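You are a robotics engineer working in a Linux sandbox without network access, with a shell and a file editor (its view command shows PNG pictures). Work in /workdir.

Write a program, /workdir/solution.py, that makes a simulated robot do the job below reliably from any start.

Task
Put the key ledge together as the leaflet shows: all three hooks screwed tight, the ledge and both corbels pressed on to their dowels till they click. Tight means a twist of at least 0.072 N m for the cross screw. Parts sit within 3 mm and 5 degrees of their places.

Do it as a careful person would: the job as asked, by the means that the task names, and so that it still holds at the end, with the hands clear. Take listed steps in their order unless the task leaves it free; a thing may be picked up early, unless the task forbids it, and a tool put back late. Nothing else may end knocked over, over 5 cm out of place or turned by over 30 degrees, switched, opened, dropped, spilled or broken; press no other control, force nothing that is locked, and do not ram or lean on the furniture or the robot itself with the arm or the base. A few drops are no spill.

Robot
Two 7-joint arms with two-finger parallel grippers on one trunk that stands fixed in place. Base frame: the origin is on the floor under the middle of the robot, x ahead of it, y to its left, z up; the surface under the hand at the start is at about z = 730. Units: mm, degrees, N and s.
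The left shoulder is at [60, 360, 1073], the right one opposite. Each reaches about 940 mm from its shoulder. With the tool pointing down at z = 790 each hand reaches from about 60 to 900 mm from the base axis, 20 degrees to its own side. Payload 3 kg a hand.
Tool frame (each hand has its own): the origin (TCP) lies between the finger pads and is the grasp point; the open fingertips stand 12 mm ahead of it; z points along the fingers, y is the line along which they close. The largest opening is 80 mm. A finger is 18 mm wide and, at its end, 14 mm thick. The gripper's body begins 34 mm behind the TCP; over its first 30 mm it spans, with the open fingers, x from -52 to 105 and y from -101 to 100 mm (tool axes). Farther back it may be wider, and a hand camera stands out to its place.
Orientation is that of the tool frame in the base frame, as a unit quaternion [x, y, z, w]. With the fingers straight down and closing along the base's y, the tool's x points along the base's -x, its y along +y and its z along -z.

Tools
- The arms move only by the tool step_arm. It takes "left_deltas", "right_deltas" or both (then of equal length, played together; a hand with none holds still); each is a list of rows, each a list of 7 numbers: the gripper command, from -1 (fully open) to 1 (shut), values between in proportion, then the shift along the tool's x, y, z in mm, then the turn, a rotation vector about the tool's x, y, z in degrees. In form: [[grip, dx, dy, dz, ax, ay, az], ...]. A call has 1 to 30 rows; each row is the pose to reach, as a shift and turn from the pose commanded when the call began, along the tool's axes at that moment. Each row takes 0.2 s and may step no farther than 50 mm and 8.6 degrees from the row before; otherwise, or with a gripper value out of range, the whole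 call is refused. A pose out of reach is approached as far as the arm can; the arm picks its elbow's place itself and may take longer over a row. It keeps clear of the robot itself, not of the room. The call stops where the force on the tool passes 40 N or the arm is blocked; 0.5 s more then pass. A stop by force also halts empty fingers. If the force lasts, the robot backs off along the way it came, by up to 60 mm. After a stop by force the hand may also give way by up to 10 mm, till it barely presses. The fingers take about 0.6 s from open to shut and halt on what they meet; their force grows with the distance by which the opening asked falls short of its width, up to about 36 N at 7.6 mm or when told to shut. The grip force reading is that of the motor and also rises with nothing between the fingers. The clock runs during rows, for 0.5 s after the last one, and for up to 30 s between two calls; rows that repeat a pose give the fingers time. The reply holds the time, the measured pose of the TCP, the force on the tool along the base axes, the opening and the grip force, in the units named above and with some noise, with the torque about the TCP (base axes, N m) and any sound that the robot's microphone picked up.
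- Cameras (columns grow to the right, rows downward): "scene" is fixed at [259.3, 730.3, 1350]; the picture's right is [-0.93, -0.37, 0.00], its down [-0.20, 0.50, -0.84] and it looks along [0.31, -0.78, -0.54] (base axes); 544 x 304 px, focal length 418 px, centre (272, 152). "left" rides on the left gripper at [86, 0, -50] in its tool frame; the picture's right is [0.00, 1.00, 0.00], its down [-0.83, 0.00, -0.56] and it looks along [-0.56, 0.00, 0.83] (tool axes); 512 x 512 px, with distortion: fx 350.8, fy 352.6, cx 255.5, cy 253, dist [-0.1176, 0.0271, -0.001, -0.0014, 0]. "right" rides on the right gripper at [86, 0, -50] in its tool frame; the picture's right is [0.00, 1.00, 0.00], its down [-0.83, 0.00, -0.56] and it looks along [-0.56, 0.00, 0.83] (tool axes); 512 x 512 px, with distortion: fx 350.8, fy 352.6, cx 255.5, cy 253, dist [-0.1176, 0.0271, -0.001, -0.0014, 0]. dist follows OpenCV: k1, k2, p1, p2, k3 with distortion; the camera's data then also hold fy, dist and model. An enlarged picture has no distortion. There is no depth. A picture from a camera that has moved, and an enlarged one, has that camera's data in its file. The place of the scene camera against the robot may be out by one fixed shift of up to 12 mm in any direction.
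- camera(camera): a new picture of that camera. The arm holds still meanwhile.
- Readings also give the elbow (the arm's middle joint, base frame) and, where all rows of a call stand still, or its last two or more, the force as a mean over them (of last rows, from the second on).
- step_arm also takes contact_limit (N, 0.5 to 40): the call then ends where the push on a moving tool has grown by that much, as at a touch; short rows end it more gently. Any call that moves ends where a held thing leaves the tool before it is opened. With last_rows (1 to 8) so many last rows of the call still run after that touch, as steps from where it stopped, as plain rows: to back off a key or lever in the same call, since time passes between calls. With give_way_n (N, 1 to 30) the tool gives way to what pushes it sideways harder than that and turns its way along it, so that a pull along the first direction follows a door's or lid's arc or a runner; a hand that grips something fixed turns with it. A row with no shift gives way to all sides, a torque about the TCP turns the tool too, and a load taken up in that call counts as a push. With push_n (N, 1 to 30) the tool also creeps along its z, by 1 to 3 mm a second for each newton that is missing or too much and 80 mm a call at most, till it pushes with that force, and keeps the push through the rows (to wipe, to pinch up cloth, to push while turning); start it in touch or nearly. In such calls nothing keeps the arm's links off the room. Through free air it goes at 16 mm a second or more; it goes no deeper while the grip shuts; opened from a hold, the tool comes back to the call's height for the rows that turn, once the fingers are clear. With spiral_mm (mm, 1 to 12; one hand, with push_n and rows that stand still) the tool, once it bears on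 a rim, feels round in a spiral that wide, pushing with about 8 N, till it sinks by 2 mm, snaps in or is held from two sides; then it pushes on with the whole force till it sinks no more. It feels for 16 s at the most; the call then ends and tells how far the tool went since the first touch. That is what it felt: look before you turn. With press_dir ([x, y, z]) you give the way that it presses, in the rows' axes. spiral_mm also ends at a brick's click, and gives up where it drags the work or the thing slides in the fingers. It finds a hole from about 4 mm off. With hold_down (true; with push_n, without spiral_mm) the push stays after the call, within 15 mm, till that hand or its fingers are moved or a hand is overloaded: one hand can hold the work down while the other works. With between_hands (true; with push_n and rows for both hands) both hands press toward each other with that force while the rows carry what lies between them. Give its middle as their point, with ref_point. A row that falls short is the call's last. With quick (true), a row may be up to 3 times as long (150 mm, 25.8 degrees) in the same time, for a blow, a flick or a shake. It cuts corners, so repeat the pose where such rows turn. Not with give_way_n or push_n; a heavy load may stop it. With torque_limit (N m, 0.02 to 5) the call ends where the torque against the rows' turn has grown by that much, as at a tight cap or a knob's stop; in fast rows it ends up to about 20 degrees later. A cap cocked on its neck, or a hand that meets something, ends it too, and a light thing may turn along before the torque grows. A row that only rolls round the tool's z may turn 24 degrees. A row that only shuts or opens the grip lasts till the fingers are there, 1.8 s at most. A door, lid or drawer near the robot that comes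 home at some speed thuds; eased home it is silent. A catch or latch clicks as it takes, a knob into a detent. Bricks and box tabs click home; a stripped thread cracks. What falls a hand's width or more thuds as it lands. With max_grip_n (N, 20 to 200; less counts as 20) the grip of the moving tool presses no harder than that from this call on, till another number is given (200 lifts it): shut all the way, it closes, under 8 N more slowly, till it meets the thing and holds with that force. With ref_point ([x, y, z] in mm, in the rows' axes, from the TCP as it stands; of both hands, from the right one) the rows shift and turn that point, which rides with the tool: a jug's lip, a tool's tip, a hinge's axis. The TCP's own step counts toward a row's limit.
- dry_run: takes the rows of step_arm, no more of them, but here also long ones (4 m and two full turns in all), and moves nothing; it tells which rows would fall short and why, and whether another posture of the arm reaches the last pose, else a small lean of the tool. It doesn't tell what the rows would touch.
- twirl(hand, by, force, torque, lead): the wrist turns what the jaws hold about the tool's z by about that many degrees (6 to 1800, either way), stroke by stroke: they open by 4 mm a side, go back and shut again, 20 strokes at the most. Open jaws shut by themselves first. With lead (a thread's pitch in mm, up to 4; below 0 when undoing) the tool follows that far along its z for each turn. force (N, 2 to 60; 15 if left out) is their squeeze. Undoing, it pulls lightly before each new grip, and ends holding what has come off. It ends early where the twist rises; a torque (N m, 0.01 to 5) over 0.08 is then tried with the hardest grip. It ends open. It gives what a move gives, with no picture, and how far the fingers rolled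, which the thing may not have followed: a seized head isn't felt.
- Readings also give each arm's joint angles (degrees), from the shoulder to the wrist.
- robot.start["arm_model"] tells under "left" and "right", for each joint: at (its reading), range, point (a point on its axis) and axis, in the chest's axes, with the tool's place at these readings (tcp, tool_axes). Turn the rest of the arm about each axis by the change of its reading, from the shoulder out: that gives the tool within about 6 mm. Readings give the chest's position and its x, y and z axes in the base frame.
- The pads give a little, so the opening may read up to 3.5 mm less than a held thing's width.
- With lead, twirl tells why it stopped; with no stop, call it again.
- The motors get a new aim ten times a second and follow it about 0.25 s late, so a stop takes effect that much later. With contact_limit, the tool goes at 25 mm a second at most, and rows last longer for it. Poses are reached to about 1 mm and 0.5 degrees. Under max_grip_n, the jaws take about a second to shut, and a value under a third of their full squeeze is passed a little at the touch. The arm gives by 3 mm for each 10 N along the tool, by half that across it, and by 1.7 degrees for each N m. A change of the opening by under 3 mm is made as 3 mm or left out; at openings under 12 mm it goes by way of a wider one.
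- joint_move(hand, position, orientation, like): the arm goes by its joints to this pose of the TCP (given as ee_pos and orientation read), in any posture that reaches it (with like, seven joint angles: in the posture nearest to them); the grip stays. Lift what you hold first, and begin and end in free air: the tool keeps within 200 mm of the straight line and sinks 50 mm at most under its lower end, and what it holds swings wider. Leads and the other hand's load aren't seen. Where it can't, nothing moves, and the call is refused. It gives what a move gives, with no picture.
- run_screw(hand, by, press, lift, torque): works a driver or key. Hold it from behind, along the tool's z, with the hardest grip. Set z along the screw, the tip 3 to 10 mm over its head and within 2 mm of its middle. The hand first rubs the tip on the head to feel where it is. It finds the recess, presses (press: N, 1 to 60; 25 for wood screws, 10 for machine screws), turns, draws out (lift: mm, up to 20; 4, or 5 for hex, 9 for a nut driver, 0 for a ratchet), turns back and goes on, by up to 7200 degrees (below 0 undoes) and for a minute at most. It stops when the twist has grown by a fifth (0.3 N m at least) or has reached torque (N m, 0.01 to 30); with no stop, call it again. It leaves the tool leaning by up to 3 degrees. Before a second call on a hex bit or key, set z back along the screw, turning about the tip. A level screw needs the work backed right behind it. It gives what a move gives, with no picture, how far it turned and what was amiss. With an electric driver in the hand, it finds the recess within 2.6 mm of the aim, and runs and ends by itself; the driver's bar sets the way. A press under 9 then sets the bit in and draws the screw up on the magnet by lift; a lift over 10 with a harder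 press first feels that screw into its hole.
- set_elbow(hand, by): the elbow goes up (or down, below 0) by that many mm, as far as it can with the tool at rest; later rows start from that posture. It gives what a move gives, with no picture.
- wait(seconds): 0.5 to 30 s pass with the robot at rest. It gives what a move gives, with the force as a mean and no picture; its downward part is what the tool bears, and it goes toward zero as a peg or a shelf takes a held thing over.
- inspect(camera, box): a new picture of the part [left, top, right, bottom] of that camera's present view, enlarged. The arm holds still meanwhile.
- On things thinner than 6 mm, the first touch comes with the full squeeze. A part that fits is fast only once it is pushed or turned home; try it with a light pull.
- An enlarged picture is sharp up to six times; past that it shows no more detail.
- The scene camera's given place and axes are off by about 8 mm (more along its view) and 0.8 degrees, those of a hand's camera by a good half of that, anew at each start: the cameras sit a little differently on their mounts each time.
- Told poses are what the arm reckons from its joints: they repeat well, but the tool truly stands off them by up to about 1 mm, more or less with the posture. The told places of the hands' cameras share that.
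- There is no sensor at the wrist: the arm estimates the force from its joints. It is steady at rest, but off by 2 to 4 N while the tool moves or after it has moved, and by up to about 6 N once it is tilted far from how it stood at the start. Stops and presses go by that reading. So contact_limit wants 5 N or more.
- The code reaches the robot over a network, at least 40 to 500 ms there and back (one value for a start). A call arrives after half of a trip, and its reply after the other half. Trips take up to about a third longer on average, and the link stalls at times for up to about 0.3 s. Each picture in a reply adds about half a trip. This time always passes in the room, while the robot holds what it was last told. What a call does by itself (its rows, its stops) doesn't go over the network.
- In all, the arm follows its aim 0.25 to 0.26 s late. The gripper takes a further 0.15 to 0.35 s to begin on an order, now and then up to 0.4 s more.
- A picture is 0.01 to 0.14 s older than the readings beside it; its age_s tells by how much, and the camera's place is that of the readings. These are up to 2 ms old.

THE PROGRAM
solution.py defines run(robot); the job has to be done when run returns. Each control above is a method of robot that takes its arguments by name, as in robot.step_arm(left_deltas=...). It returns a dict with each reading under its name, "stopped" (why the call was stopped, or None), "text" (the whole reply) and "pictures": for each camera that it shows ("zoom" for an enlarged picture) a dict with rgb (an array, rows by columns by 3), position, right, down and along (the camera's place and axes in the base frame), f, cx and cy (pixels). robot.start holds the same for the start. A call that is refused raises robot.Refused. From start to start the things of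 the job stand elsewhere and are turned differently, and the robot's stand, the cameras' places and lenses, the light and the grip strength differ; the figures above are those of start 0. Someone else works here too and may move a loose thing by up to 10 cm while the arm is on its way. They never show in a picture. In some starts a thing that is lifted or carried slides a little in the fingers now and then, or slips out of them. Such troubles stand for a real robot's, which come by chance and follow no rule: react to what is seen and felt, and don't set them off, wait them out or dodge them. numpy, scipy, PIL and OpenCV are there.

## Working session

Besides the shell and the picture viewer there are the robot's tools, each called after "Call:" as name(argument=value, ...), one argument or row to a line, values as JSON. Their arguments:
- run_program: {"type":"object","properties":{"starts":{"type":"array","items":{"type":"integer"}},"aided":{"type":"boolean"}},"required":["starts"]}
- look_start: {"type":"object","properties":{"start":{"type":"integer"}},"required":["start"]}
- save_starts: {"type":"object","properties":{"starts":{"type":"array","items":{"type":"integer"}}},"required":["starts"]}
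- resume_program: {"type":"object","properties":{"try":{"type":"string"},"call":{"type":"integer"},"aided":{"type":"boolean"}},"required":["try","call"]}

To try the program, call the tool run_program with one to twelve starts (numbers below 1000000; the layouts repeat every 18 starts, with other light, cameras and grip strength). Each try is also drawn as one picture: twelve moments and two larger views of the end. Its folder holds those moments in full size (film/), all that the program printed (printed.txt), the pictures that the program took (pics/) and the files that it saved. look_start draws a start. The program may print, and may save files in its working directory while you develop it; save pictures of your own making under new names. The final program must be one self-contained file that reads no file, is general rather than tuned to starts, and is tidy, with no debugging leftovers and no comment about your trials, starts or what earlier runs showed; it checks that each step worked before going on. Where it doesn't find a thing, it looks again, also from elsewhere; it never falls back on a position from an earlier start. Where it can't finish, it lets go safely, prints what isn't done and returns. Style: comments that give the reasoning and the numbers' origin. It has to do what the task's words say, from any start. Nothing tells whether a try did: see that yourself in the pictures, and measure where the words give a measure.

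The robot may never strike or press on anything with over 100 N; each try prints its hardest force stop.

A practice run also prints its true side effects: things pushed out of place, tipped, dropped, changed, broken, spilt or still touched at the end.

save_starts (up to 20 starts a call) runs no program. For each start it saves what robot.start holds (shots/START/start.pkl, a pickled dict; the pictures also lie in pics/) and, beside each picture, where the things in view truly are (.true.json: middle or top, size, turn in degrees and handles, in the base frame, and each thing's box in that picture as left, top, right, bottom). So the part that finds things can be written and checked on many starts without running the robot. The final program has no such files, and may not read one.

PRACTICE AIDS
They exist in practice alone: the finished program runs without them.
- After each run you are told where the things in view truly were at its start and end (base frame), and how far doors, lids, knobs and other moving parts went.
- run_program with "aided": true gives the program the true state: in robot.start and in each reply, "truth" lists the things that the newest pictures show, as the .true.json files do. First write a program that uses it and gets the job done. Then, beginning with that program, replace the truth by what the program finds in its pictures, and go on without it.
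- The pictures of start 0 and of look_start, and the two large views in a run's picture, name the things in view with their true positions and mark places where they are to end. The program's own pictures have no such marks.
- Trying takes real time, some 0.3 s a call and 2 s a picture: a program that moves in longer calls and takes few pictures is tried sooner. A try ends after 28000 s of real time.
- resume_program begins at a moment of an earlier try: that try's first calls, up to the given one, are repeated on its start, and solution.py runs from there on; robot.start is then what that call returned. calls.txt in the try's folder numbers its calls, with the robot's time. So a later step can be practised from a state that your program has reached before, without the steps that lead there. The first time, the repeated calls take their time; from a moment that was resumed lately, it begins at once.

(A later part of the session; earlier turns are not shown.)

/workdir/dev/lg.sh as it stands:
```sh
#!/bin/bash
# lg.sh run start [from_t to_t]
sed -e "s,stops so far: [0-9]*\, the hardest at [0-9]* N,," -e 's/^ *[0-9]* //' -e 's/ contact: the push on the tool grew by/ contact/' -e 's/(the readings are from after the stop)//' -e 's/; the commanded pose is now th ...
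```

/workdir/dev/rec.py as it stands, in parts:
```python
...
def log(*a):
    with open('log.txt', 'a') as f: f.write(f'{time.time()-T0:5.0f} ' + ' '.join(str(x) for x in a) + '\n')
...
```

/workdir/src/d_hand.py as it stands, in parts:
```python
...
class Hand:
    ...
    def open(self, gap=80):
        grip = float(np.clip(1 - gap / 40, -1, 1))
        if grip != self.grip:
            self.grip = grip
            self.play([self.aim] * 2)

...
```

```bash
cd /workdir; cat > /tmp/st.py <<'E'
import re,glob,numpy as np
rows=[]
for f in glob.glob('runs/030_start*/log.txt'):
    for l in open(f):
        if 'STINT' in l and 'twist has' not in l:
            w=l.split('STINT')[1].split()
            rows.append([float(x) for x in w[:9]]+[int(f.split('start')[1].split('/')[0])])
a=np.array(rows); print(len(a))
bad=a[:,8]<60
def rep(name,m): print(name,m.sum(),'bad %.2f'%bad[m].mean(),'dur %.1f'%a[m,7].mean(), 'slow %.2f'%(a[m,7]>33).mean())
for p in (10,16): rep('press %d'%p,a[:,0]==p)
for p in (0,2.2): rep('up %s'%p,a[:,1]==p)
for p in (0,1.3): rep('off %s'%p,a[:,2]==p)
for lo in range(-15,55,10): rep('twist %d'%lo,(a[:,3]>=lo)&(a[:,3]<lo+10))
for s in np.unique(a[:,9]): rep('start %d'%s,a[:,9]==s)
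for p in (10,16):
  for u in (0,2.2):
    for o in (0,1.3): rep(f'{p} {u} {o}',(a[:,0]==p)&(a[:,1]==u)&(a[:,2]==o))
E
python3 /tmp/st.py; ls runs/030_start42 | head -30; ls runs/030_start42/pics | head -60 | tr '\n' ' '; grep -h "TROUBLE" runs/02[4-9]_start*/log.txt | sed 's/.*TROUBLE//' | sort | uniq -c | sort -rn | head -30
```

```text
147
press 10 72 bad 0.10 dur 24.6 slow 0.21
press 16 75 bad 0.09 dur 28.5 slow 0.37
up 0 78 bad 0.06 dur 24.3 slow 0.21
up 2.2 69 bad 0.13 dur 29.1 slow 0.39
off 0 71 bad 0.11 dur 27.3 slow 0.32
off 1.3 76 bad 0.08 dur 25.9 slow 0.26
twist -15 20 bad 0.00 dur 22.6 slow 0.10
twist -5 23 bad 0.04 dur 23.9 slow 0.22
twist 5 21 bad 0.14 dur 28.0 slow 0.29
twist 15 20 bad 0.00 dur 21.8 slow 0.15
twist 25 21 bad 0.19 dur 29.8 slow 0.38
twist 35 24 bad 0.17 dur 31.5 slow 0.46
twist 45 17 bad 0.12 dur 28.5 slow 0.47
start 25 13 bad 0.00 dur 23.2 slow 0.15
start 31 14 bad 0.14 dur 27.5 slow 0.43
start 35 15 bad 0.00 dur 26.7 slow 0.20
start 39 13 bad 0.00 dur 25.8 slow 0.15
start 40 15 bad 0.00 dur 23.9 slow 0.13
start 44 15 bad 0.13 dur 23.0 slow 0.27
start 48 11 bad 0.36 dur 35.1 slow 0.55
start 49 13 bad 0.00 dur 26.5 slow 0.46
start 50 11 bad 0.55 dur 39.3 slow 0.64
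start 52 13 bad 0.00 dur 23.4 slow 0.23
start 53 14 bad 0.00 dur 22.3 slow 0.14
10 0 0 21 bad 0.05 dur 18.9 slow 0.05
10 0 1.3 20 bad 0.15 dur 26.6 slow 0.25
10 2.2 0 15 bad 0.07 dur 28.1 slow 0.33
10 2.2 1.3 16 bad 0.12 dur 26.2 slow 0.25
16 0 0 17 bad 0.06 dur 31.1 slow 0.47
16 0 1.3 20 bad 0.00 dur 21.9 slow 0.10
16 2.2 0 18 bad 0.28 dur 32.9 slow 0.50
16 2.2 1.3 20 bad 0.05 dur 28.9 slow 0.45
calls.txt
d001_sight.jpg
d002_load.jpg
d003_load.jpg
d004_misfit.jpg
d005_sight.jpg
d006_sight.jpg
d007_sight.jpg
d008_sight.jpg
d009_sight.jpg
d010_sight.jpg
d011_sight.jpg
d012_sight.jpg
d013_sight.jpg
d014_sight.jpg
d015_sight.jpg
d016_sight.jpg
d017_sight.jpg
d018_sight.jpg
d019_sight.jpg
d020_sight.jpg
d021_sight.jpg
d022_sight.jpg
d023_sight.jpg
film
film.png
log.txt
pics
printed.txt
seeks.pkl
000_left.json 000_left.png 000_right.json 000_right.png 000_scene.json 000_scene.png 003_left.json 003_left.png 004_right.json 004_right.png 008_right.json 008_right.png 011_right.json 011_right.png 013_right.json 013_right.png 016_right.json 016_right.png 018_right.json 018_right.png 021_right.json 021_right.png 023_right.json 023_right.png 026_zoom.json 026_zoom.png 028_zoom.json 028_zoom.png 029_zoom.json 029_zoom.png 033_left.json 033_left.png 036_left.json 036_left.png 038_left.json 038_left.png 041_left.json 041_left.png 043_left.json 043_left.png 046_left.json 046_left.png 048_left.json 048_left.png 051_zoom.json 051_zoom.png 053_zoom.json 053_zoom.png 054_zoom.json 054_zoom.png 058_zoom.json 058_zoom.png 061_zoom.json 061_zoom.png 064_zoom.json 064_zoom.png 066_zoom.json 066_zoom.png 073_zoom.json 073_zoom.png      31  the left hand has lost its load 
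     27  lab 
     25  no grasp is free for the ledge 
     21  the right hand has lost its load 
     18  no grasp is free for the screw 
     15  the left hand has no free way 
     10  the right hand has no free way 
      8  no loose ledge is in sight 
      6  the hook isn't down in its pocket 
      6  no grasp is free for the hook 
      5  the ledge doesn't find its dowels 
      4  the screwdriver isn't in sight 
      4  the hands can't get at the ledge's ends 
      4  no grasp is free for the screwdriver 
      3  the right arm didn't get there (stopped in row 8 (right hand): the arm was blocked (forearm on something outside); the commanded pose is now the measured one) 
      3  the right arm didn't get there (stopped in row 5 (right hand): the arm was blocked (forearm on something outside); the commanded pose is now the measured one) 
      3  the right arm didn't get there (stopped in row 4 (right hand): the arm was blocked; the commanded pose is now the measured one) 
      3  the right arm didn't get there (stopped in row 11 (right hand): the arm was blocked (forearm on something outside); the commanded pose is now the measured one) 
      3  the right arm can't go that way 
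      3  the left arm didn't get there (out of reach) 
      2  the screw doesn't get tight 
      2  the right arm didn't get there (stopped in row 5 (right hand): the arm was blocked; the commanded pose is now the measured one) 
      2  the right arm didn't get there (stopped in row 4 (right hand): the arm was blocked (forearm on something outside); the commanded pose is now the measured one) 
      2  the right arm didn't get there (stopped in row 16 (right hand): the arm was blocked (forearm on something outside); the commanded pose is now the measured one) 
      2  the right arm didn't get there (stopped in row 13 (right hand): the arm was blocked (forearm on something outside); the commanded pose is now the measured one) 
      2  the hook doesn't sit in the hand as it should 
      2  the hook couldn't be turned as needed 
      2  the back board isn't where it was 
      1  the screwdriver isn't where it was 
      1  the screwdriver doesn't sit in the hand as it should 
```

View /workdir/runs/030_start42/d004_misfit.jpg

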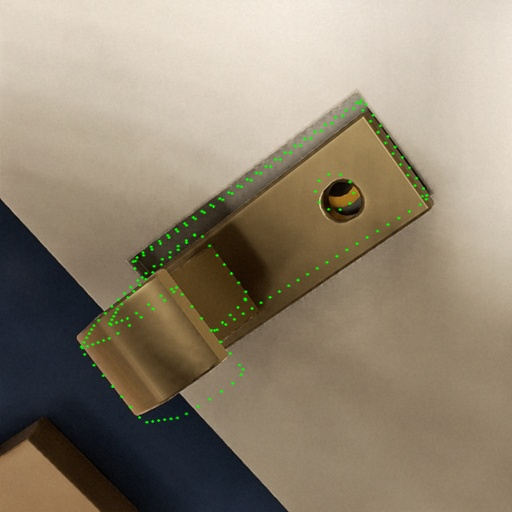

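```bash
cd /workdir; cat src/d_hand.py; grep -n "HOOK\|POCKET" src/b_models.py | head -30; grep -l "isn't down in its pocket" runs/02[4-9]_start*/log.txt; grep -h "misfit hook" runs/02[6-9]_start*/log.txt runs/030*/log.txt | wc -l
```

```text
# ---------------------------------------------------------------------- hands

DOWN = np.diag([-1.0, 1, -1])  # fingers straight down, closing along the base's y
ROW_MM, ROW_DEGREES, CALL_ROWS = 45, 8, 30
ARM_LENGTH = 719                    # shoulder to wrist, from the arm's model
ROLL_MIDDLE, ROLL_RANGE = -45, 164  # of the last joint, from the arm's model
LEEWAY = 4                          # of the 6 degrees that a plan keeps from each limit, a move may use up so many


class Trouble(Exception):
    """A step didn't go as planned."""


class Slip(Trouble):
    """A load has fallen out of the hand."""


def upright(yaw, lean=0):
    """The tool pointing down, turned about the vertical; a lean above 0 swings its camera up."""
    return rot(Z, yaw) @ rot(Y, lean) @ DOWN


def lean_of(tools):
    return np.degrees(np.arccos(np.clip(-tools[..., 2, 2], -1, 1)))


def attitude(R):
    """A tool orientation as a swing (rotation vector) away from straight down, after a yaw."""
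    swing = unit(np.cross(-Z, R[:3, 2])) * angle(-Z, R[:3, 2])
    return swing, heading(-nudge(np.r_[0, 0, 0, -swing])[:3, :3] @ R[:3, 0])


def told_camera(picture):
    axes = np.array([picture['right'], picture['down'], picture['along']], float).T
    return frame(picture['position'], Rotation.from_matrix(axes).as_matrix())


def line(start, goal, step_mm, step_degrees, long_way=False):
    """Tool poses on a straight line to goal; the yaw goes the short or the long way round."""
    (swing0, yaw0), (swing1, yaw1) = attitude(start), attitude(goal)
    shift, tilt, turn = goal[:3, 3] - start[:3, 3], swing1 - swing0, wrap(yaw1 - yaw0)
    turn -= long_way * np.copysign(360, turn)
    n = np.ceil(max(np.linalg.norm(shift) / step_mm, (np.linalg.norm(tilt) + abs(turn)) / step_degrees, 1))
    return [nudge(np.r_[start[:3, 3] + t * shift, swing0 + t * tilt]) @ frame(R=upright(yaw0 + t * turn))
            for t in np.arange(1, n + 1) / n]


class Arm:
    """Foretells an arm's joint angles. The robot follows a path with the least motion of
    its joints, and so its elbow drifts sideways unless it is raised now and then."""

    def __init__(self, model, chest):
        self.at, self.range = np.array(model['at']), np.array(model['range'], float)
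        self.points, self.axes = np.add(model['point'], chest), unit(model['axis'])
        self.tool = frame(np.add(model['tcp'], chest), Rotation.from_matrix(np.transpose(model['tool_axes'])).as_matrix())
        self.range[3, 0] = 27  # with its offset elbow the arm is straight at this reading
        self.wall = -530       # the y of the wall on the robot's right; near, till it is known

    def forward(self, joints):
        """The tool's pose, how it moves with each joint (in metres and radians), and the elbow."""
        poses = [frame()]
        for point, axis, turn in zip(self.points, self.axes, np.radians(joints - self.at)):
            R = cv2.Rodrigues(axis * turn)[0]
            poses.append(poses[-1] @ frame(point - R @ point, R))
        tool, poses = poses[-1] @ self.tool, np.array(poses[1:])
        axes = np.einsum('nij,nj->ni', poses[:, :3, :3], self.axes)
        points = np.einsum('nij,nj->ni', poses[:, :3, :3], self.points) + poses[:, :3, 3]
        return tool, np.hstack([np.cross(axes, tool[:3, 3] - points) / 1000, axes]).T, points[3]

    def follow(self, joints, goal):
        for _ in range(8):
            tool, jacobian, _ = self.forward(joints)
            miss = np.r_[(goal - tool)[:3, 3] / 1000, cv2.Rodrigues(goal[:3, :3] @ tool[:3, :3].T)[0].ravel()]
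            step = np.degrees(jacobian.T @ np.linalg.solve(jacobian @ jacobian.T + 1e-4 * np.eye(6), miss))
            joints = joints + step / max(np.abs(step).max() / 15, 1)  # a stretched arm would overshoot
            if np.abs(step).max() < 2:
                break
        return joints

    def raised(self, joints):
        """With the elbow up and the tool at rest. Like set_elbow, it ends a few mm short of the top."""
        tool, jacobian, elbow = self.forward(joints)
        for _ in range(25):
            idle = 8 * np.linalg.svd(jacobian)[2][-1]
            turned = self.follow(max(joints + idle, joints - idle, key=lambda joints: self.forward(joints)[2][2]), tool)
            _, jacobian, higher = self.forward(turned)
            if higher[2] < elbow[2] + 1.2:
                break
            joints, elbow = turned, higher
        return joints

    def margins(self, joints, goal, most_swivel):
        """What is to spare, in degrees or about their worth: for each joint, for the upper arm's
        swivel, between the elbow (105 mm thick from its middle) and the wall, and in the reach."""
        tool, _, elbow = self.forward(joints)
        return np.r_[np.minimum(joints - self.range[:, 0], self.range[:, 1] - joints) - 6, most_swivel - abs(joints[2]),
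                     (elbow[1] - self.wall - 140) / 4, 8 - np.linalg.norm((goal - tool)[:3, 3])]

    def elbow_stops(self, joints, poses, just_raised=False, leeway=0):
        """The rows before which the elbow has to be raised, or None if the arm can't go through the poses.
        Near the top the elbow can't be brought back from a side, so it may have to be raised at the outset."""
        for (most_swivel, give), at_once in product([(50, 0), (95, 0)] + [(110, leeway)] * bool(leeway), (0, 1)):
            now = self.margins(joints, self.forward(joints)[0], most_swivel)
            least = np.minimum(now, np.clip(now - 3, -5, 0)) - give  # a tight posture can always be left
            track, stops = [self.raised(joints) if at_once else joints], [0] * (at_once or just_raised)
            while len(track) <= len(poses):
                row = len(track) - 1
                after = self.follow(track[row], poses[row])
                if np.all(self.margins(after, poses[row], most_swivel) >= least):
                    track.append(after)
                elif len(stops) < 4 + give and row not in stops:
                    stops.append(max([row - 2, 0] + [stop + 1 for stop in stops]))
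                    track[stops[-1]:] = [self.raised(track[stops[-1]])]
                else:
                    break
            else:
                return stops[just_raised:]
        return None


class Hand:
    """One arm with its gripper and camera."""

    def __init__(self, robot, name, readings):
        self.robot, self.name, self.readings = robot, name, readings
        self.side = 1 if name == 'left' else -1
        self.arm = Arm(robot.start['arm_model'][name], robot.start['chest position'])
        self.shoulder = self.arm.points[0]
        self.ease = frame((540, 250 * self.side, 950), DOWN)  # where the arm is at ease
        self.aim = self.pose  # the pose last commanded
        self.grip = -1.0
        self.load, self.hold, self.leg = None, None, None  # the part held, its pose in the tool frame, its plan
        self.clicks = 0       # heard during this hand's calls
        self.told_mount = inv(self.pose) @ told_camera(robot.start['pictures'][name])
        self.mount = self.told_mount.copy()
        self.lens = self.view_of(robot.start['pictures'][name])

    def read(self, what):
        return np.array(self.readings[f'{self.name}_{what}'], float)

    @property
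    def pose(self):
        return frame(self.read('ee_pos'), Rotation.from_quat(self.read('orientation')).as_matrix())

    @property
    def gap(self):
        return float(self.read('finger_gap'))

    @property
    def holding(self):
        """The pads give, so the opening may read up to 3.5 mm less than the pinch's width."""
        return self.load is not None and self.grip > 0 and -4.5 < self.gap - self.leg.width < 3.5

    @property
    def body(self):
        return fingers_at(self.pose, self.gap) + [(PALM, self.pose)]

    def call(self, control, **arguments):
        try:
            reply = getattr(self.robot, control)(**arguments)
        except self.robot.Refused as refusal:
            raise Trouble(f'{control} was refused ({refusal})') from refusal
        self.readings.update(reply)
        self.clicks += any(sound in (reply.get('heard') or '') for sound in ('snap', 'click'))
        return reply

    # ---- planning

    def wrist(self, tools):
        """For tool poses: the wrist's middle, its distance from the shoulder, and about what the last
        three joints read. The wrist is 207 mm behind the TCP and 88 mm beside the tool's axis, on
        the side of the elbow, which the arm keeps some 290 mm above the line to the shoulder."""
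        axes = tools[..., :3, :3]
        back = tools[..., :3, 3] - 207 * axes[..., 2]
        direct = np.einsum('...ij,...i->...j', axes, self.shoulder - back)
        elbow = unit(0.65 * direct + 290 * axes[..., 2, :])
        middle = back + 88 * np.einsum('...ij,...j->...i', axes, unit(elbow * (1, 1, 0)))
        stretch = np.hypot(np.hypot(direct[..., 0], direct[..., 1]) - 88, direct[..., 2])
        sideways = np.cross(elbow, direct)
        twist = np.degrees(np.arctan2(sideways[..., 2], np.cross(sideways, elbow)[..., 2]))
        return middle, stretch, twist, np.degrees(np.arccos(-elbow[..., 2])), wrap(self.side * heading(elbow) - ROLL_MIDDLE)

    def strain(self, tools):
        """How awkward tool poses are for the arm; infinite where it can't take them."""
        _, stretch, twist, bend, roll = self.wrist(tools)
        lean = lean_of(tools)
        over = lambda value, easy, most: np.where(value > most, np.inf, np.maximum(value - easy, 0) / (most - easy))
        return ((lean / 30) ** 2 + over(lean, 60, 75) + over(stretch, 685, ARM_LENGTH - 6) + over(-stretch, -260, -215)
                + 2 * over(np.abs(twist), 50, 82) + 2 * over(bend, 85, 110) + over(-bend, -25, -10)
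                + 2 * over(np.abs(roll), 115, ROLL_RANGE - 14))

    def path(self, goals, step_mm=ROW_MM, step_degrees=ROW_DEGREES):
        """Poses on straight lines through the goals; the yaw goes the way round that the last joint can."""
        poses, joints = [self.aim], self.read('joint angles')
        for goal in goals:
            for long_way in (False, True):
                after = self.arm.raised(reduce(self.arm.follow, line(poses[-1], goal, 60, 15, long_way), joints))
                if abs(after[6] - ROLL_MIDDLE) < 180 or turn_between(poses[-1], goal) < 15:
                    break
            poses, joints = poses + line(poses[-1], goal, step_mm, step_degrees, long_way) + [goal], after
        return poses[1:]

    def can_reach(self, *goals, leeway=0):
        """Whether the arm can go from where it is through these poses."""
        return self.arm.elbow_stops(self.read('joint angles'), self.path(goals, 60, 15), leeway=leeway) is not None

    # ---- moving

    def row(self, step):
        return [self.grip] + step[:3, 3].tolist() + turn_vector(step).tolist()

    def play(self, poses, **options):
        """Plays the poses as rows; ends at the first call that stops or falls short, and gives the reason."""
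        for i in range(0, len(poses), CALL_ROWS):
            batch = poses[i:i + CALL_ROWS]
            rows = [self.row(inv(self.aim) @ pose) for pose in batch]
            reply = self.call('step_arm', **{self.name + '_deltas': rows}, **options)
            stop = reply['stopped'] or ('out of reach' if 'out of reach' in reply['text'] else '')
            self.aim = self.pose if stop or 'push_n' in options else batch[-1]
            if 'left the tool' in stop:
                raise Slip(f'the {self.name} hand has lost its load')
            if stop:
                return stop
        return ''

    def rebase(self):
        """In free air the arm stands within 1 mm and 0.5 degrees of its aim; if it
        doesn't, the aim was changed by a stop or a push and is taken from the readings."""
        if (np.linalg.norm(self.aim[:3, 3] - self.pose[:3, 3]) > 1.0
                or turn_between(self.aim, self.pose) > 0.5):
            self.aim = self.pose

    def move(self, *goals, step=ROW_MM, turn=ROW_DEGREES, settle=2):
        """Goes through the goals in free air. Repeated last rows let the arm come to rest."""
        poses = self.path(goals, step, turn)
        for raised in range(10):
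            stops = self.arm.elbow_stops(self.read('joint angles'), poses, raised > 0, LEEWAY)
            if stops is None:
                break
            piece, poses = (poses[:stops[0]], poses[stops[0]:]) if stops else (poses, [])
            stop = self.play(piece + piece[-1:] * (settle - 1))
            if stop:
                raise Trouble(f"the {self.name} arm didn't get there ({stop})")
            if not poses:
                return self.rebase()
            DEBUG('elbow', self.name, stops, self.read('joint angles'))
            self.raise_elbow()
            DEBUG('   now', self.read('joint angles'))
        raise Trouble(f"the {self.name} arm can't go that way")

    def raise_elbow(self):
        self.call('set_elbow', hand=self.name, by=400)
        self.rebase()

    def go_by_joints(self, goal):
        """Goes by the joints to an upright pose, in the posture that has the elbow on top."""
        turn = -self.side * heading(goal[:3, 3] - self.shoulder)  # the left arm's readings are mirrored
        like = self.arm.follow(np.array([turn, 0, 0, 135, 0, 45, turn]), goal)
        self.call('joint_move', hand=self.name, position=goal[:3, 3].tolist(),
                  orientation=Rotation.from_matrix(goal[:3, :3]).as_quat().tolist(), like=like.tolist())
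        self.aim = self.pose

    def trim(self, goal, within=0.35, tries=6):
        """The joints stick and then jump by up to a millimetre; small corrections
        are repeated till the hand happens to stand over its goal."""
        for _ in range(tries):
            miss = (goal[:3, 3] - self.pose[:3, 3]) * (1, 1, 0)
            if np.linalg.norm(miss) < within:
                break
            self.play([shifted(self.aim, 0.7 * miss)] * 3)

    def touch(self, way, limit, step=2):
        """Goes along a vector (base frame) till it meets something; tells whether it did."""
        n = int(np.ceil(np.linalg.norm(way) / step))
        poses = [shifted(self.aim, way * k / n) for k in range(1, n + 1)]
        return bool(self.play(poses, contact_limit=limit))

    def open(self, gap=80):
        grip = float(np.clip(1 - gap / 40, -1, 1))
        if grip != self.grip:
            self.grip = grip
            self.play([self.aim] * 2)

    def shut(self):
        self.grip = 1.0
        self.play([self.aim] * 5)
        return self.gap

    # ---- looking

    def view_of(self, picture):
        # The camera's axes are told to four places and the tool's to three.
        R = told_camera(picture)[:3, :3] @ self.told_mount[:3, :3].T
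        return View(picture, frame(self.read('ee_pos'), R), self.mount, self.gap)

    def picture(self):
        return self.view_of(self.call('camera', camera=self.name)['pictures'][self.name])

    def zoom(self, points, margin=8):
        """An enlarged picture of the points (base frame), with a margin in mm."""
        local = apply(inv(self.pose @ self.mount), points)
        pixels = self.lens.pixels(local)
        low, high = pixels.min(axis=0), pixels.max(axis=0)
        half = (high - low).max() / 2 + margin * self.lens.focal[0] / max(local[:, 2].mean(), 20)
        half = np.clip(half, self.lens.size.min() / 12, self.lens.size.min() / 2)  # sharp up to six times
        middle = np.clip((low + high) / 2, half, self.lens.size - half)
        box = [int(round(v)) for v in np.r_[middle - half, middle + half]]
        return self.view_of(self.call('inspect', camera=self.name, box=box)['pictures']['zoom'])

    def viewpoints(self, target, distance, yaw, lean):
        """Tool poses that have the camera look at target from that distance, the best first.
        The yaw wished for counts from the way that the arm points, positive to its inner side."""
        ahead = heading(target - self.shoulder)
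        offers = []
        for turn, tip in product(range(-90, 91, 15), (-15, 0, 15, 30)):
            R = upright(ahead + self.side * (turn - yaw), lean + tip)
            camera = frame(R=R) @ self.mount
            tool = frame(target - distance * camera[:3, 2] - camera[:3, 3], R)
            offers.append((self.strain(tool) + (turn / 25) ** 2 + (tip / 15) ** 2, tool))
        return [tool for cost, tool in sorted(offers, key=lambda offer: offer[0]) if cost < np.inf]
12:POCKET_DEPTH = 3
13:POCKETS = [(-24, y) for y in (95, 0, -95)]
14:HOOK_PLATE = 4
15:HOOK_HOLE, HOOK_END, HOOK_SIDE = 13, 24, 9  # from the hook's middle
18:SCREW_HOLES = [(x + HOOK_HOLE, y, BOARD_TOP - POCKET_DEPTH + HOOK_PLATE - SCREW_DROP) for x, y in POCKETS]
33:    shape.piece(box_corners((-60, 60), (-200, 200), (0, BOARD_TOP - POCKET_DEPTH)))
38:    for x, y in POCKETS:
41:            shape.circle((x + HOOK_HOLE, y, BOARD_TOP - POCKET_DEPTH), radius)
53:        shape.block((-HOOK_END, HOOK_END), (-HOOK_SIDE, HOOK_SIDE), (0, HOOK_PLATE - 0.2))  # its edges are bevelled
54:        shape.circle((HOOK_HOLE, 0, HOOK_PLATE - 0.2), 3)
159:BOARD, HOOK, CORBEL, SCREW = make_board(), make_hook(), make_corbel(), make_screw()
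179:HOOKS = Kind('hook', HOOK, False, ((0, 0, -1), (0, 1, 0.06), (0, -1, 0.06), (-1, 0, 0.02), (0.8, 0, 0.6)), (
runs/024_start18/log.txt
runs/024_start31/log.txt
runs/024_start34/log.txt
runs/027_start14/log.txt
runs/029_start40/log.txt
100
```

```bash
cd /workdir; for r in "029 40" "027 14" "024 18" "024 31" "024 34"; do echo "== $r"; W=230 dev/lg.sh $r | grep -v -e review -e ' board ' -e elbow -e ' now ' | grep -B5 -A1 "isn't down in its pocket"; done; grep -h "lowered" runs/029_start*/log.txt | head -5; grep -h "misfit hook" runs/029_start*/log.txt runs/030*/log.txt | cut -c1-120
```

```text
== 029 40
t245 load hook [-0.05 0.05 -0.45] [0.18 0.6 -0.02] 0.99 13.80 #10
t247 load hook [0. -0.01 -0.01] [0.04 0.2 0.03] 0.98 13.80 #11
 [138 step_arm t=258.2] stopped in row 13 (right hand): the force on the tool changed by as much as was asked
t259 lowered [0.23 0.11 7.13] [-0.17 0.51 -0.07] [-0.3 -0.2 2.5]
t270 misfit hook [-0.04 0.1 0.63] [-3.22 -0.23 -0.43] 0.63 #12
t270 TROUBLE the hook isn't down in its pocket 
 TRUE hook(621,113,774)y-90t0 hook(620,18,774)y-90t0 hook(621,-76,776)y-91t10 screw(497,-45,749)y-51t0 ledge(765,17,772)y-90t0 screw(525,-58,749)y-90t0 corbel(651,337,765)y68t0 corbel(496,238,765)y-67t0 board(645,18,753)y-90t0 boa
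== 027 14
t303 load hook [-0.06 0.03 -0.75] [0. -0.32 -0.79] 0.95 13.70 #10
t305 load hook [-0.14 0. 0.03] [0.11 0.8 -0.] 0.99 13.70 #11
 [151 step_arm t=318.5] stopped in row 11 (left hand): the force on the tool changed by as much as was asked
t320 lowered [0.28 0.1 5.84] [0.48 0.2 -0.36] [0.6 -1.7 1.3]
t330 misfit hook [0.23 0.29 1.69] [-4.81 -0.58 0.93] 0.67 #12
t330 TROUBLE the hook isn't down in its pocket 
 TRUE hook(531,44,758)y-79t22 hook(671,113,774)y-90t0 hook(670,17,776)y-92t11 screw(601,42,749)y-73t0 ledge(815,17,772)y-90t0 corbel(700,346,765)y113t0 corbel(778,351,765)y-48t0 screw(525,-173,741)y-100t0 board(694,18,753)y-90t0 b
== 024 18
 [208 step_arm t=380.1] stopped in row 8 (right hand): the force on the tool changed by as much as was asked
t381 lowered [-0. 0.09 6.22] [-0.8 0.09 3.32] [0.5 0.1 -2.2]
 [213 step_arm t=387.9] stopped in row 8 (right hand): the force on the tool changed by as much as was asked
t389 lowered [-0.11 -0.11 5.62] [-0.11 -0.11 2.92] [0.7 0. -1.9]
t401 misfit hook [-0.04 -1.08 3.85] [0.2 -1.34 0.52] 0.74 #13
t401 TROUBLE the hook isn't down in its pocket 
 TRUE hook(621,-34,774)y-90t0 hook(620,62,774)y-90t0 hook(620,-129,777)y-90t0 ledge(765,-33,772)y-90t0 screw(554,-62,749)y174t0 corbel(701,232,765)y-90t0 corbel(743,293,765)y-64t0 screw(494,-161,749)y-174t0 board(645,-33,753)y-90t
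--
 [265 step_arm t=470.7] stopped in row 8 (right hand): the force on the tool changed by as much as was asked
t472 lowered [0.51 0.05 5.9] [-0.19 0.35 2.1] [0.5 0.8 -3.3]
 [275 step_arm t=485.4] stopped in row 7 (right hand): the force on the tool changed by as much as was asked
t487 lowered [0.61 0.05 5.7] [0.71 -0.25 2.1] [-0.5 -0.8 -2.2]
t499 misfit hook [0.31 -0.59 1.93] [-5.51 0.54 0.41] 0.67 #17
t499 TROUBLE the hook isn't down in its pocket 
 TRUE hook(621,-34,774)y-90t0 hook(620,62,774)y-90t0 hook(621,-126,775)y-89t10 ledge(765,-33,772)y-90t0 screw(554,-62,749)y174t0 corbel(701,232,765)y-90t0 corbel(743,293,765)y-64t0 screw(494,-161,749)y-174t0 board(645,-33,753)y-90
== 024 31
 [166 step_arm t=295.6] stopped in row 8 (right hand): the force on the tool changed by as much as was asked
t297 lowered [0.06 -0.2 5.79] [-0.04 0.1 2.69] [-0.6 0. 0.3]
 [170 step_arm t=301.8] stopped in row 7 (right hand): the force on the tool changed by as much as was asked
t303 lowered [0.16 0.3 5.69] [0.16 0.3 2.79] [-0.1 0. 0.6]
t315 misfit hook [-1.27 -1.43 4.11] [0.41 -1.03 -0.14] 0.86 #12
t315 TROUBLE the hook isn't down in its pocket 
 TRUE hook(621,62,774)y-90t0 hook(621,-33,774)y-90t0 hook(619,-129,777)y-91t0 screw(473,-44,733)y96t82 ledge(765,-33,772)y-90t0 screw(503,-197,749)y25t0 corbel(707,342,740)y-15t90 corbel(606,306,765)y169t0 screw(488,-136,749)y-45t
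== 024 34
 [106 step_arm t=215.8] stopped in row 10 (left hand): the force on the tool changed by as much as was asked
t217 lowered [0.07 -0.28 5.86] [-0.83 -0.58 3.06] [-0.8 0.3 -1.]
 [116 step_arm t=231.4] stopped in row 7 (left hand): the force on the tool changed by as much as was asked
t233 lowered [0.26 -0.08 6.86] [0.36 -0.58 2.86] [0. -0.9 -0.5]
t246 misfit hook [0.08 -0.38 1.47] [-3.18 0.2 -0.46] 0.74 #4
t246 TROUBLE the hook isn't down in its pocket 
 TRUE hook(474,-120,756)y143t17 hook(621,15,775)y-89t10 hook(490,-284,758)y124t0 screw(480,-180,741)y-178t0 ledge(765,-83,772)y-90t0 screw(500,-245,749)y-170t0 corbel(701,222,765)y-74t0 corbel(527,236,765)y-47t0 screw(524,-57,749)
  176 t166 lowered [-0.27  0.06  5.65] [-0.17  0.06 -0.25] [-0.1  0.3  4.4] 
  259 t229 lowered [ 0.09 -1.21  5.94] [ 0.49 -0.91 -0.16] [0.7 0.1 2.9] 
  331 t284 lowered [0.08 0.3  5.97] [-0.12 -0.1  -0.33] [ 0.5 -1.   3.9] 
  400 t332 lowered [-0.22  0.2  16.18] [ 0.18 -0.   -0.12] [1.9 0.4 1.5] 
  477 t393 lowered [-0.07  0.46 16.26] [-0.37 -0.14 -0.34] [2.2 0.1 2.7] 
  196 t177 misfit hook [ 0.09 -0.1   0.37] [-0.05  0.11  0.63] 0.95 #4
  278 t240 misfit hook [-0.42  0.38  0.09] [0.09 0.4  0.33] 0.96 #8
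  354 t295 misfit hook [0.12 0.24 0.47] [0.01 0.36 0.69] 0.94 #12
  215 t175 misfit hook [-0.15 -0.15  0.33] [-0.23  0.11 -1.04] 0.93 #4
  286 t225 misfit hook [0.26 0.01 0.72] [-0.21 -0.21 -0.74] 0.91 #8
  349 t270 misfit hook [-0.04  0.1   0.63] [-3.22 -0.23 -0.43] 0.63 #12
  431 t337 misfit hook [ 0.13 -0.19  0.68] [0.21 0.13 0.4 ] 0.94 #16
  232 t177 misfit hook [0.35 0.29 0.42] [ 0.08  0.02 -0.44] 0.95 #4
  294 t222 misfit hook [-0.13  0.19 -0.02] [0.6  0.77 0.96] 0.92 #8
  379 t280 misfit hook [-0.15  0.23  0.1 ] [0.51 0.4  1.03] 0.96 #12
  217 t168 misfit hook [0.2  0.17 0.16] [-0.02  0.09 -0.52] 0.90 #4
  285 t215 misfit hook [0.   0.25 0.55] [-0.11 -0.29 -0.35] 0.92 #8
  353 t262 misfit hook [0.02 0.19 0.79] [ 0.12  0.12 -0.51] 0.95 #12
  274 t222 misfit hook [-0.12  0.07  0.23] [ 0.4   0.49 -0.43] 0.94 #6
  342 t275 misfit hook [-0.16  0.12  0.38] [ 0.23  0.16 -0.7 ] 0.95 #11
  418 t330 misfit hook [-0.    0.2   0.36] [1.01 0.35 0.42] 0.95 #15
  247 t203 misfit hook [ 0.38 -0.36  0.47] [-0.64  0.16 -0.52] 0.91 #4
  331 t261 misfit hook [ 0.15 -0.46  0.12] [-1.01  0.12 -0.32] 0.94 #8
  410 t330 misfit hook [ 0.1  -0.15  0.38] [0.21 0.1  0.44] 0.96 #12
  217 t191 misfit hook [0.21 0.06 1.01] [-0.4  -0.03 -0.08] 0.97 #4
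  286 t238 misfit hook [0.04 0.34 0.4 ] [0.07 0.34 0.4 ] 0.93 #8
  359 t294 misfit hook [-0.   -0.1   0.16] [0.22 0.3  0.73] 0.97 #12
  209 t170 misfit hook [-0.15 -0.05  0.18] [ 0.15  0.07 -0.11] 0.90 #4
  286 t225 misfit hook [-0.03  0.14  0.68] [-0.15  0.31  0.19] 0.93 #8
  357 t275 misfit hook [ 0.05 -0.54  0.12] [-0.57  0.42 -0.62] 0.90 #12
  214 t159 misfit hook [-0.17  0.34  0.3 ] [0.33 0.3  0.19] 0.96 #4
  267 t199 misfit hook [0.17 0.17 0.26] [-0.01  0.33 -0.43] 0.91 #8
  322 t237 misfit hook [-0.01  0.48  0.77] [ 0.11  0.06 -0.1 ] 0.93 #12
  246 t183 misfit hook [ 0.26 -0.09  0.69] [-0.5   0.11 -0.44] 0.92 #4
  464 t380 misfit hook [-0.13  0.36  0.2 ] [ 0.14  0.39 -0.  ] 0.93 #12
  529 t426 misfit hook [-0.01 -0.03  0.21] [0.39 0.52 0.43] 0.93 #16
  221 t204 misfit hook [-0.14  0.18  0.16] [-0.37  0.1   0.11] 0.95 #4
  301 t264 misfit hook [0.02 0.03 0.41] [0.77 0.19 0.62] 0.95 #8
  379 t315 misfit hook [0.16 0.37 0.58] [ 0.11  0.28 -0.01] 0.96 #12
  314 t301 misfit hook [-0.23  0.16  0.14] [-0.1   0.4  -0.01] 0.93 #8
  491 t452 misfit hook [-0.11 -0.28  0.36] [-0.45  0.29  0.76] 0.96 #14
  550 t509 misfit hook [-0.2  -0.13  0.26] [-0.05  0.28  0.09] 0.98 #18
  173 t174 misfit hook [-0.46  0.02  0.17] [-0.02  0.54 -0.33] 0.95 #4
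  190 t189 misfit hook [ 0.25 -0.02 -0.06] [0.05 0.12 0.08] 0.94 #4
  153 t174 misfit hook [-0.38  0.36  0.08] [0.38 0.36 0.28] 0.95 #4
  191 t195 misfit hook [-0.29  0.39  0.19] [0.08 0.05 0.27] 0.95 #4
  182 t180 misfit hook [-0.01  0.51  0.55] [ 0.48  0.14 -0.22] 0.95 #4
  179 t186 misfit hook [ 0.09 -0.53  1.21] [-2.4   0.15 -1.11] 0.49 #4
  188 t177 misfit hook [0.15 0.07 0.38] [0.92 0.   0.38] 0.97 #4
  191 t183 misfit hook [-0.49  0.41  0.23] [0.55 0.14 0.03] 0.96 #4
  178 t171 misfit hook [-0.3   0.27  0.19] [0.14 0.14 0.07] 0.96 #4
  153 t171 misfit hook [-0.54  0.29  0.21] [ 0.35  0.37 -0.07] 0.96 #4
  191 t200 misfit hook [-0.37 -0.02  0.25] [0.21 0.05 1.14] 0.97 #4
  200 t205 misfit hook [ 0.09 -0.06  0.21] [-0.02  0.28 -0.03] 0.96 #4
```

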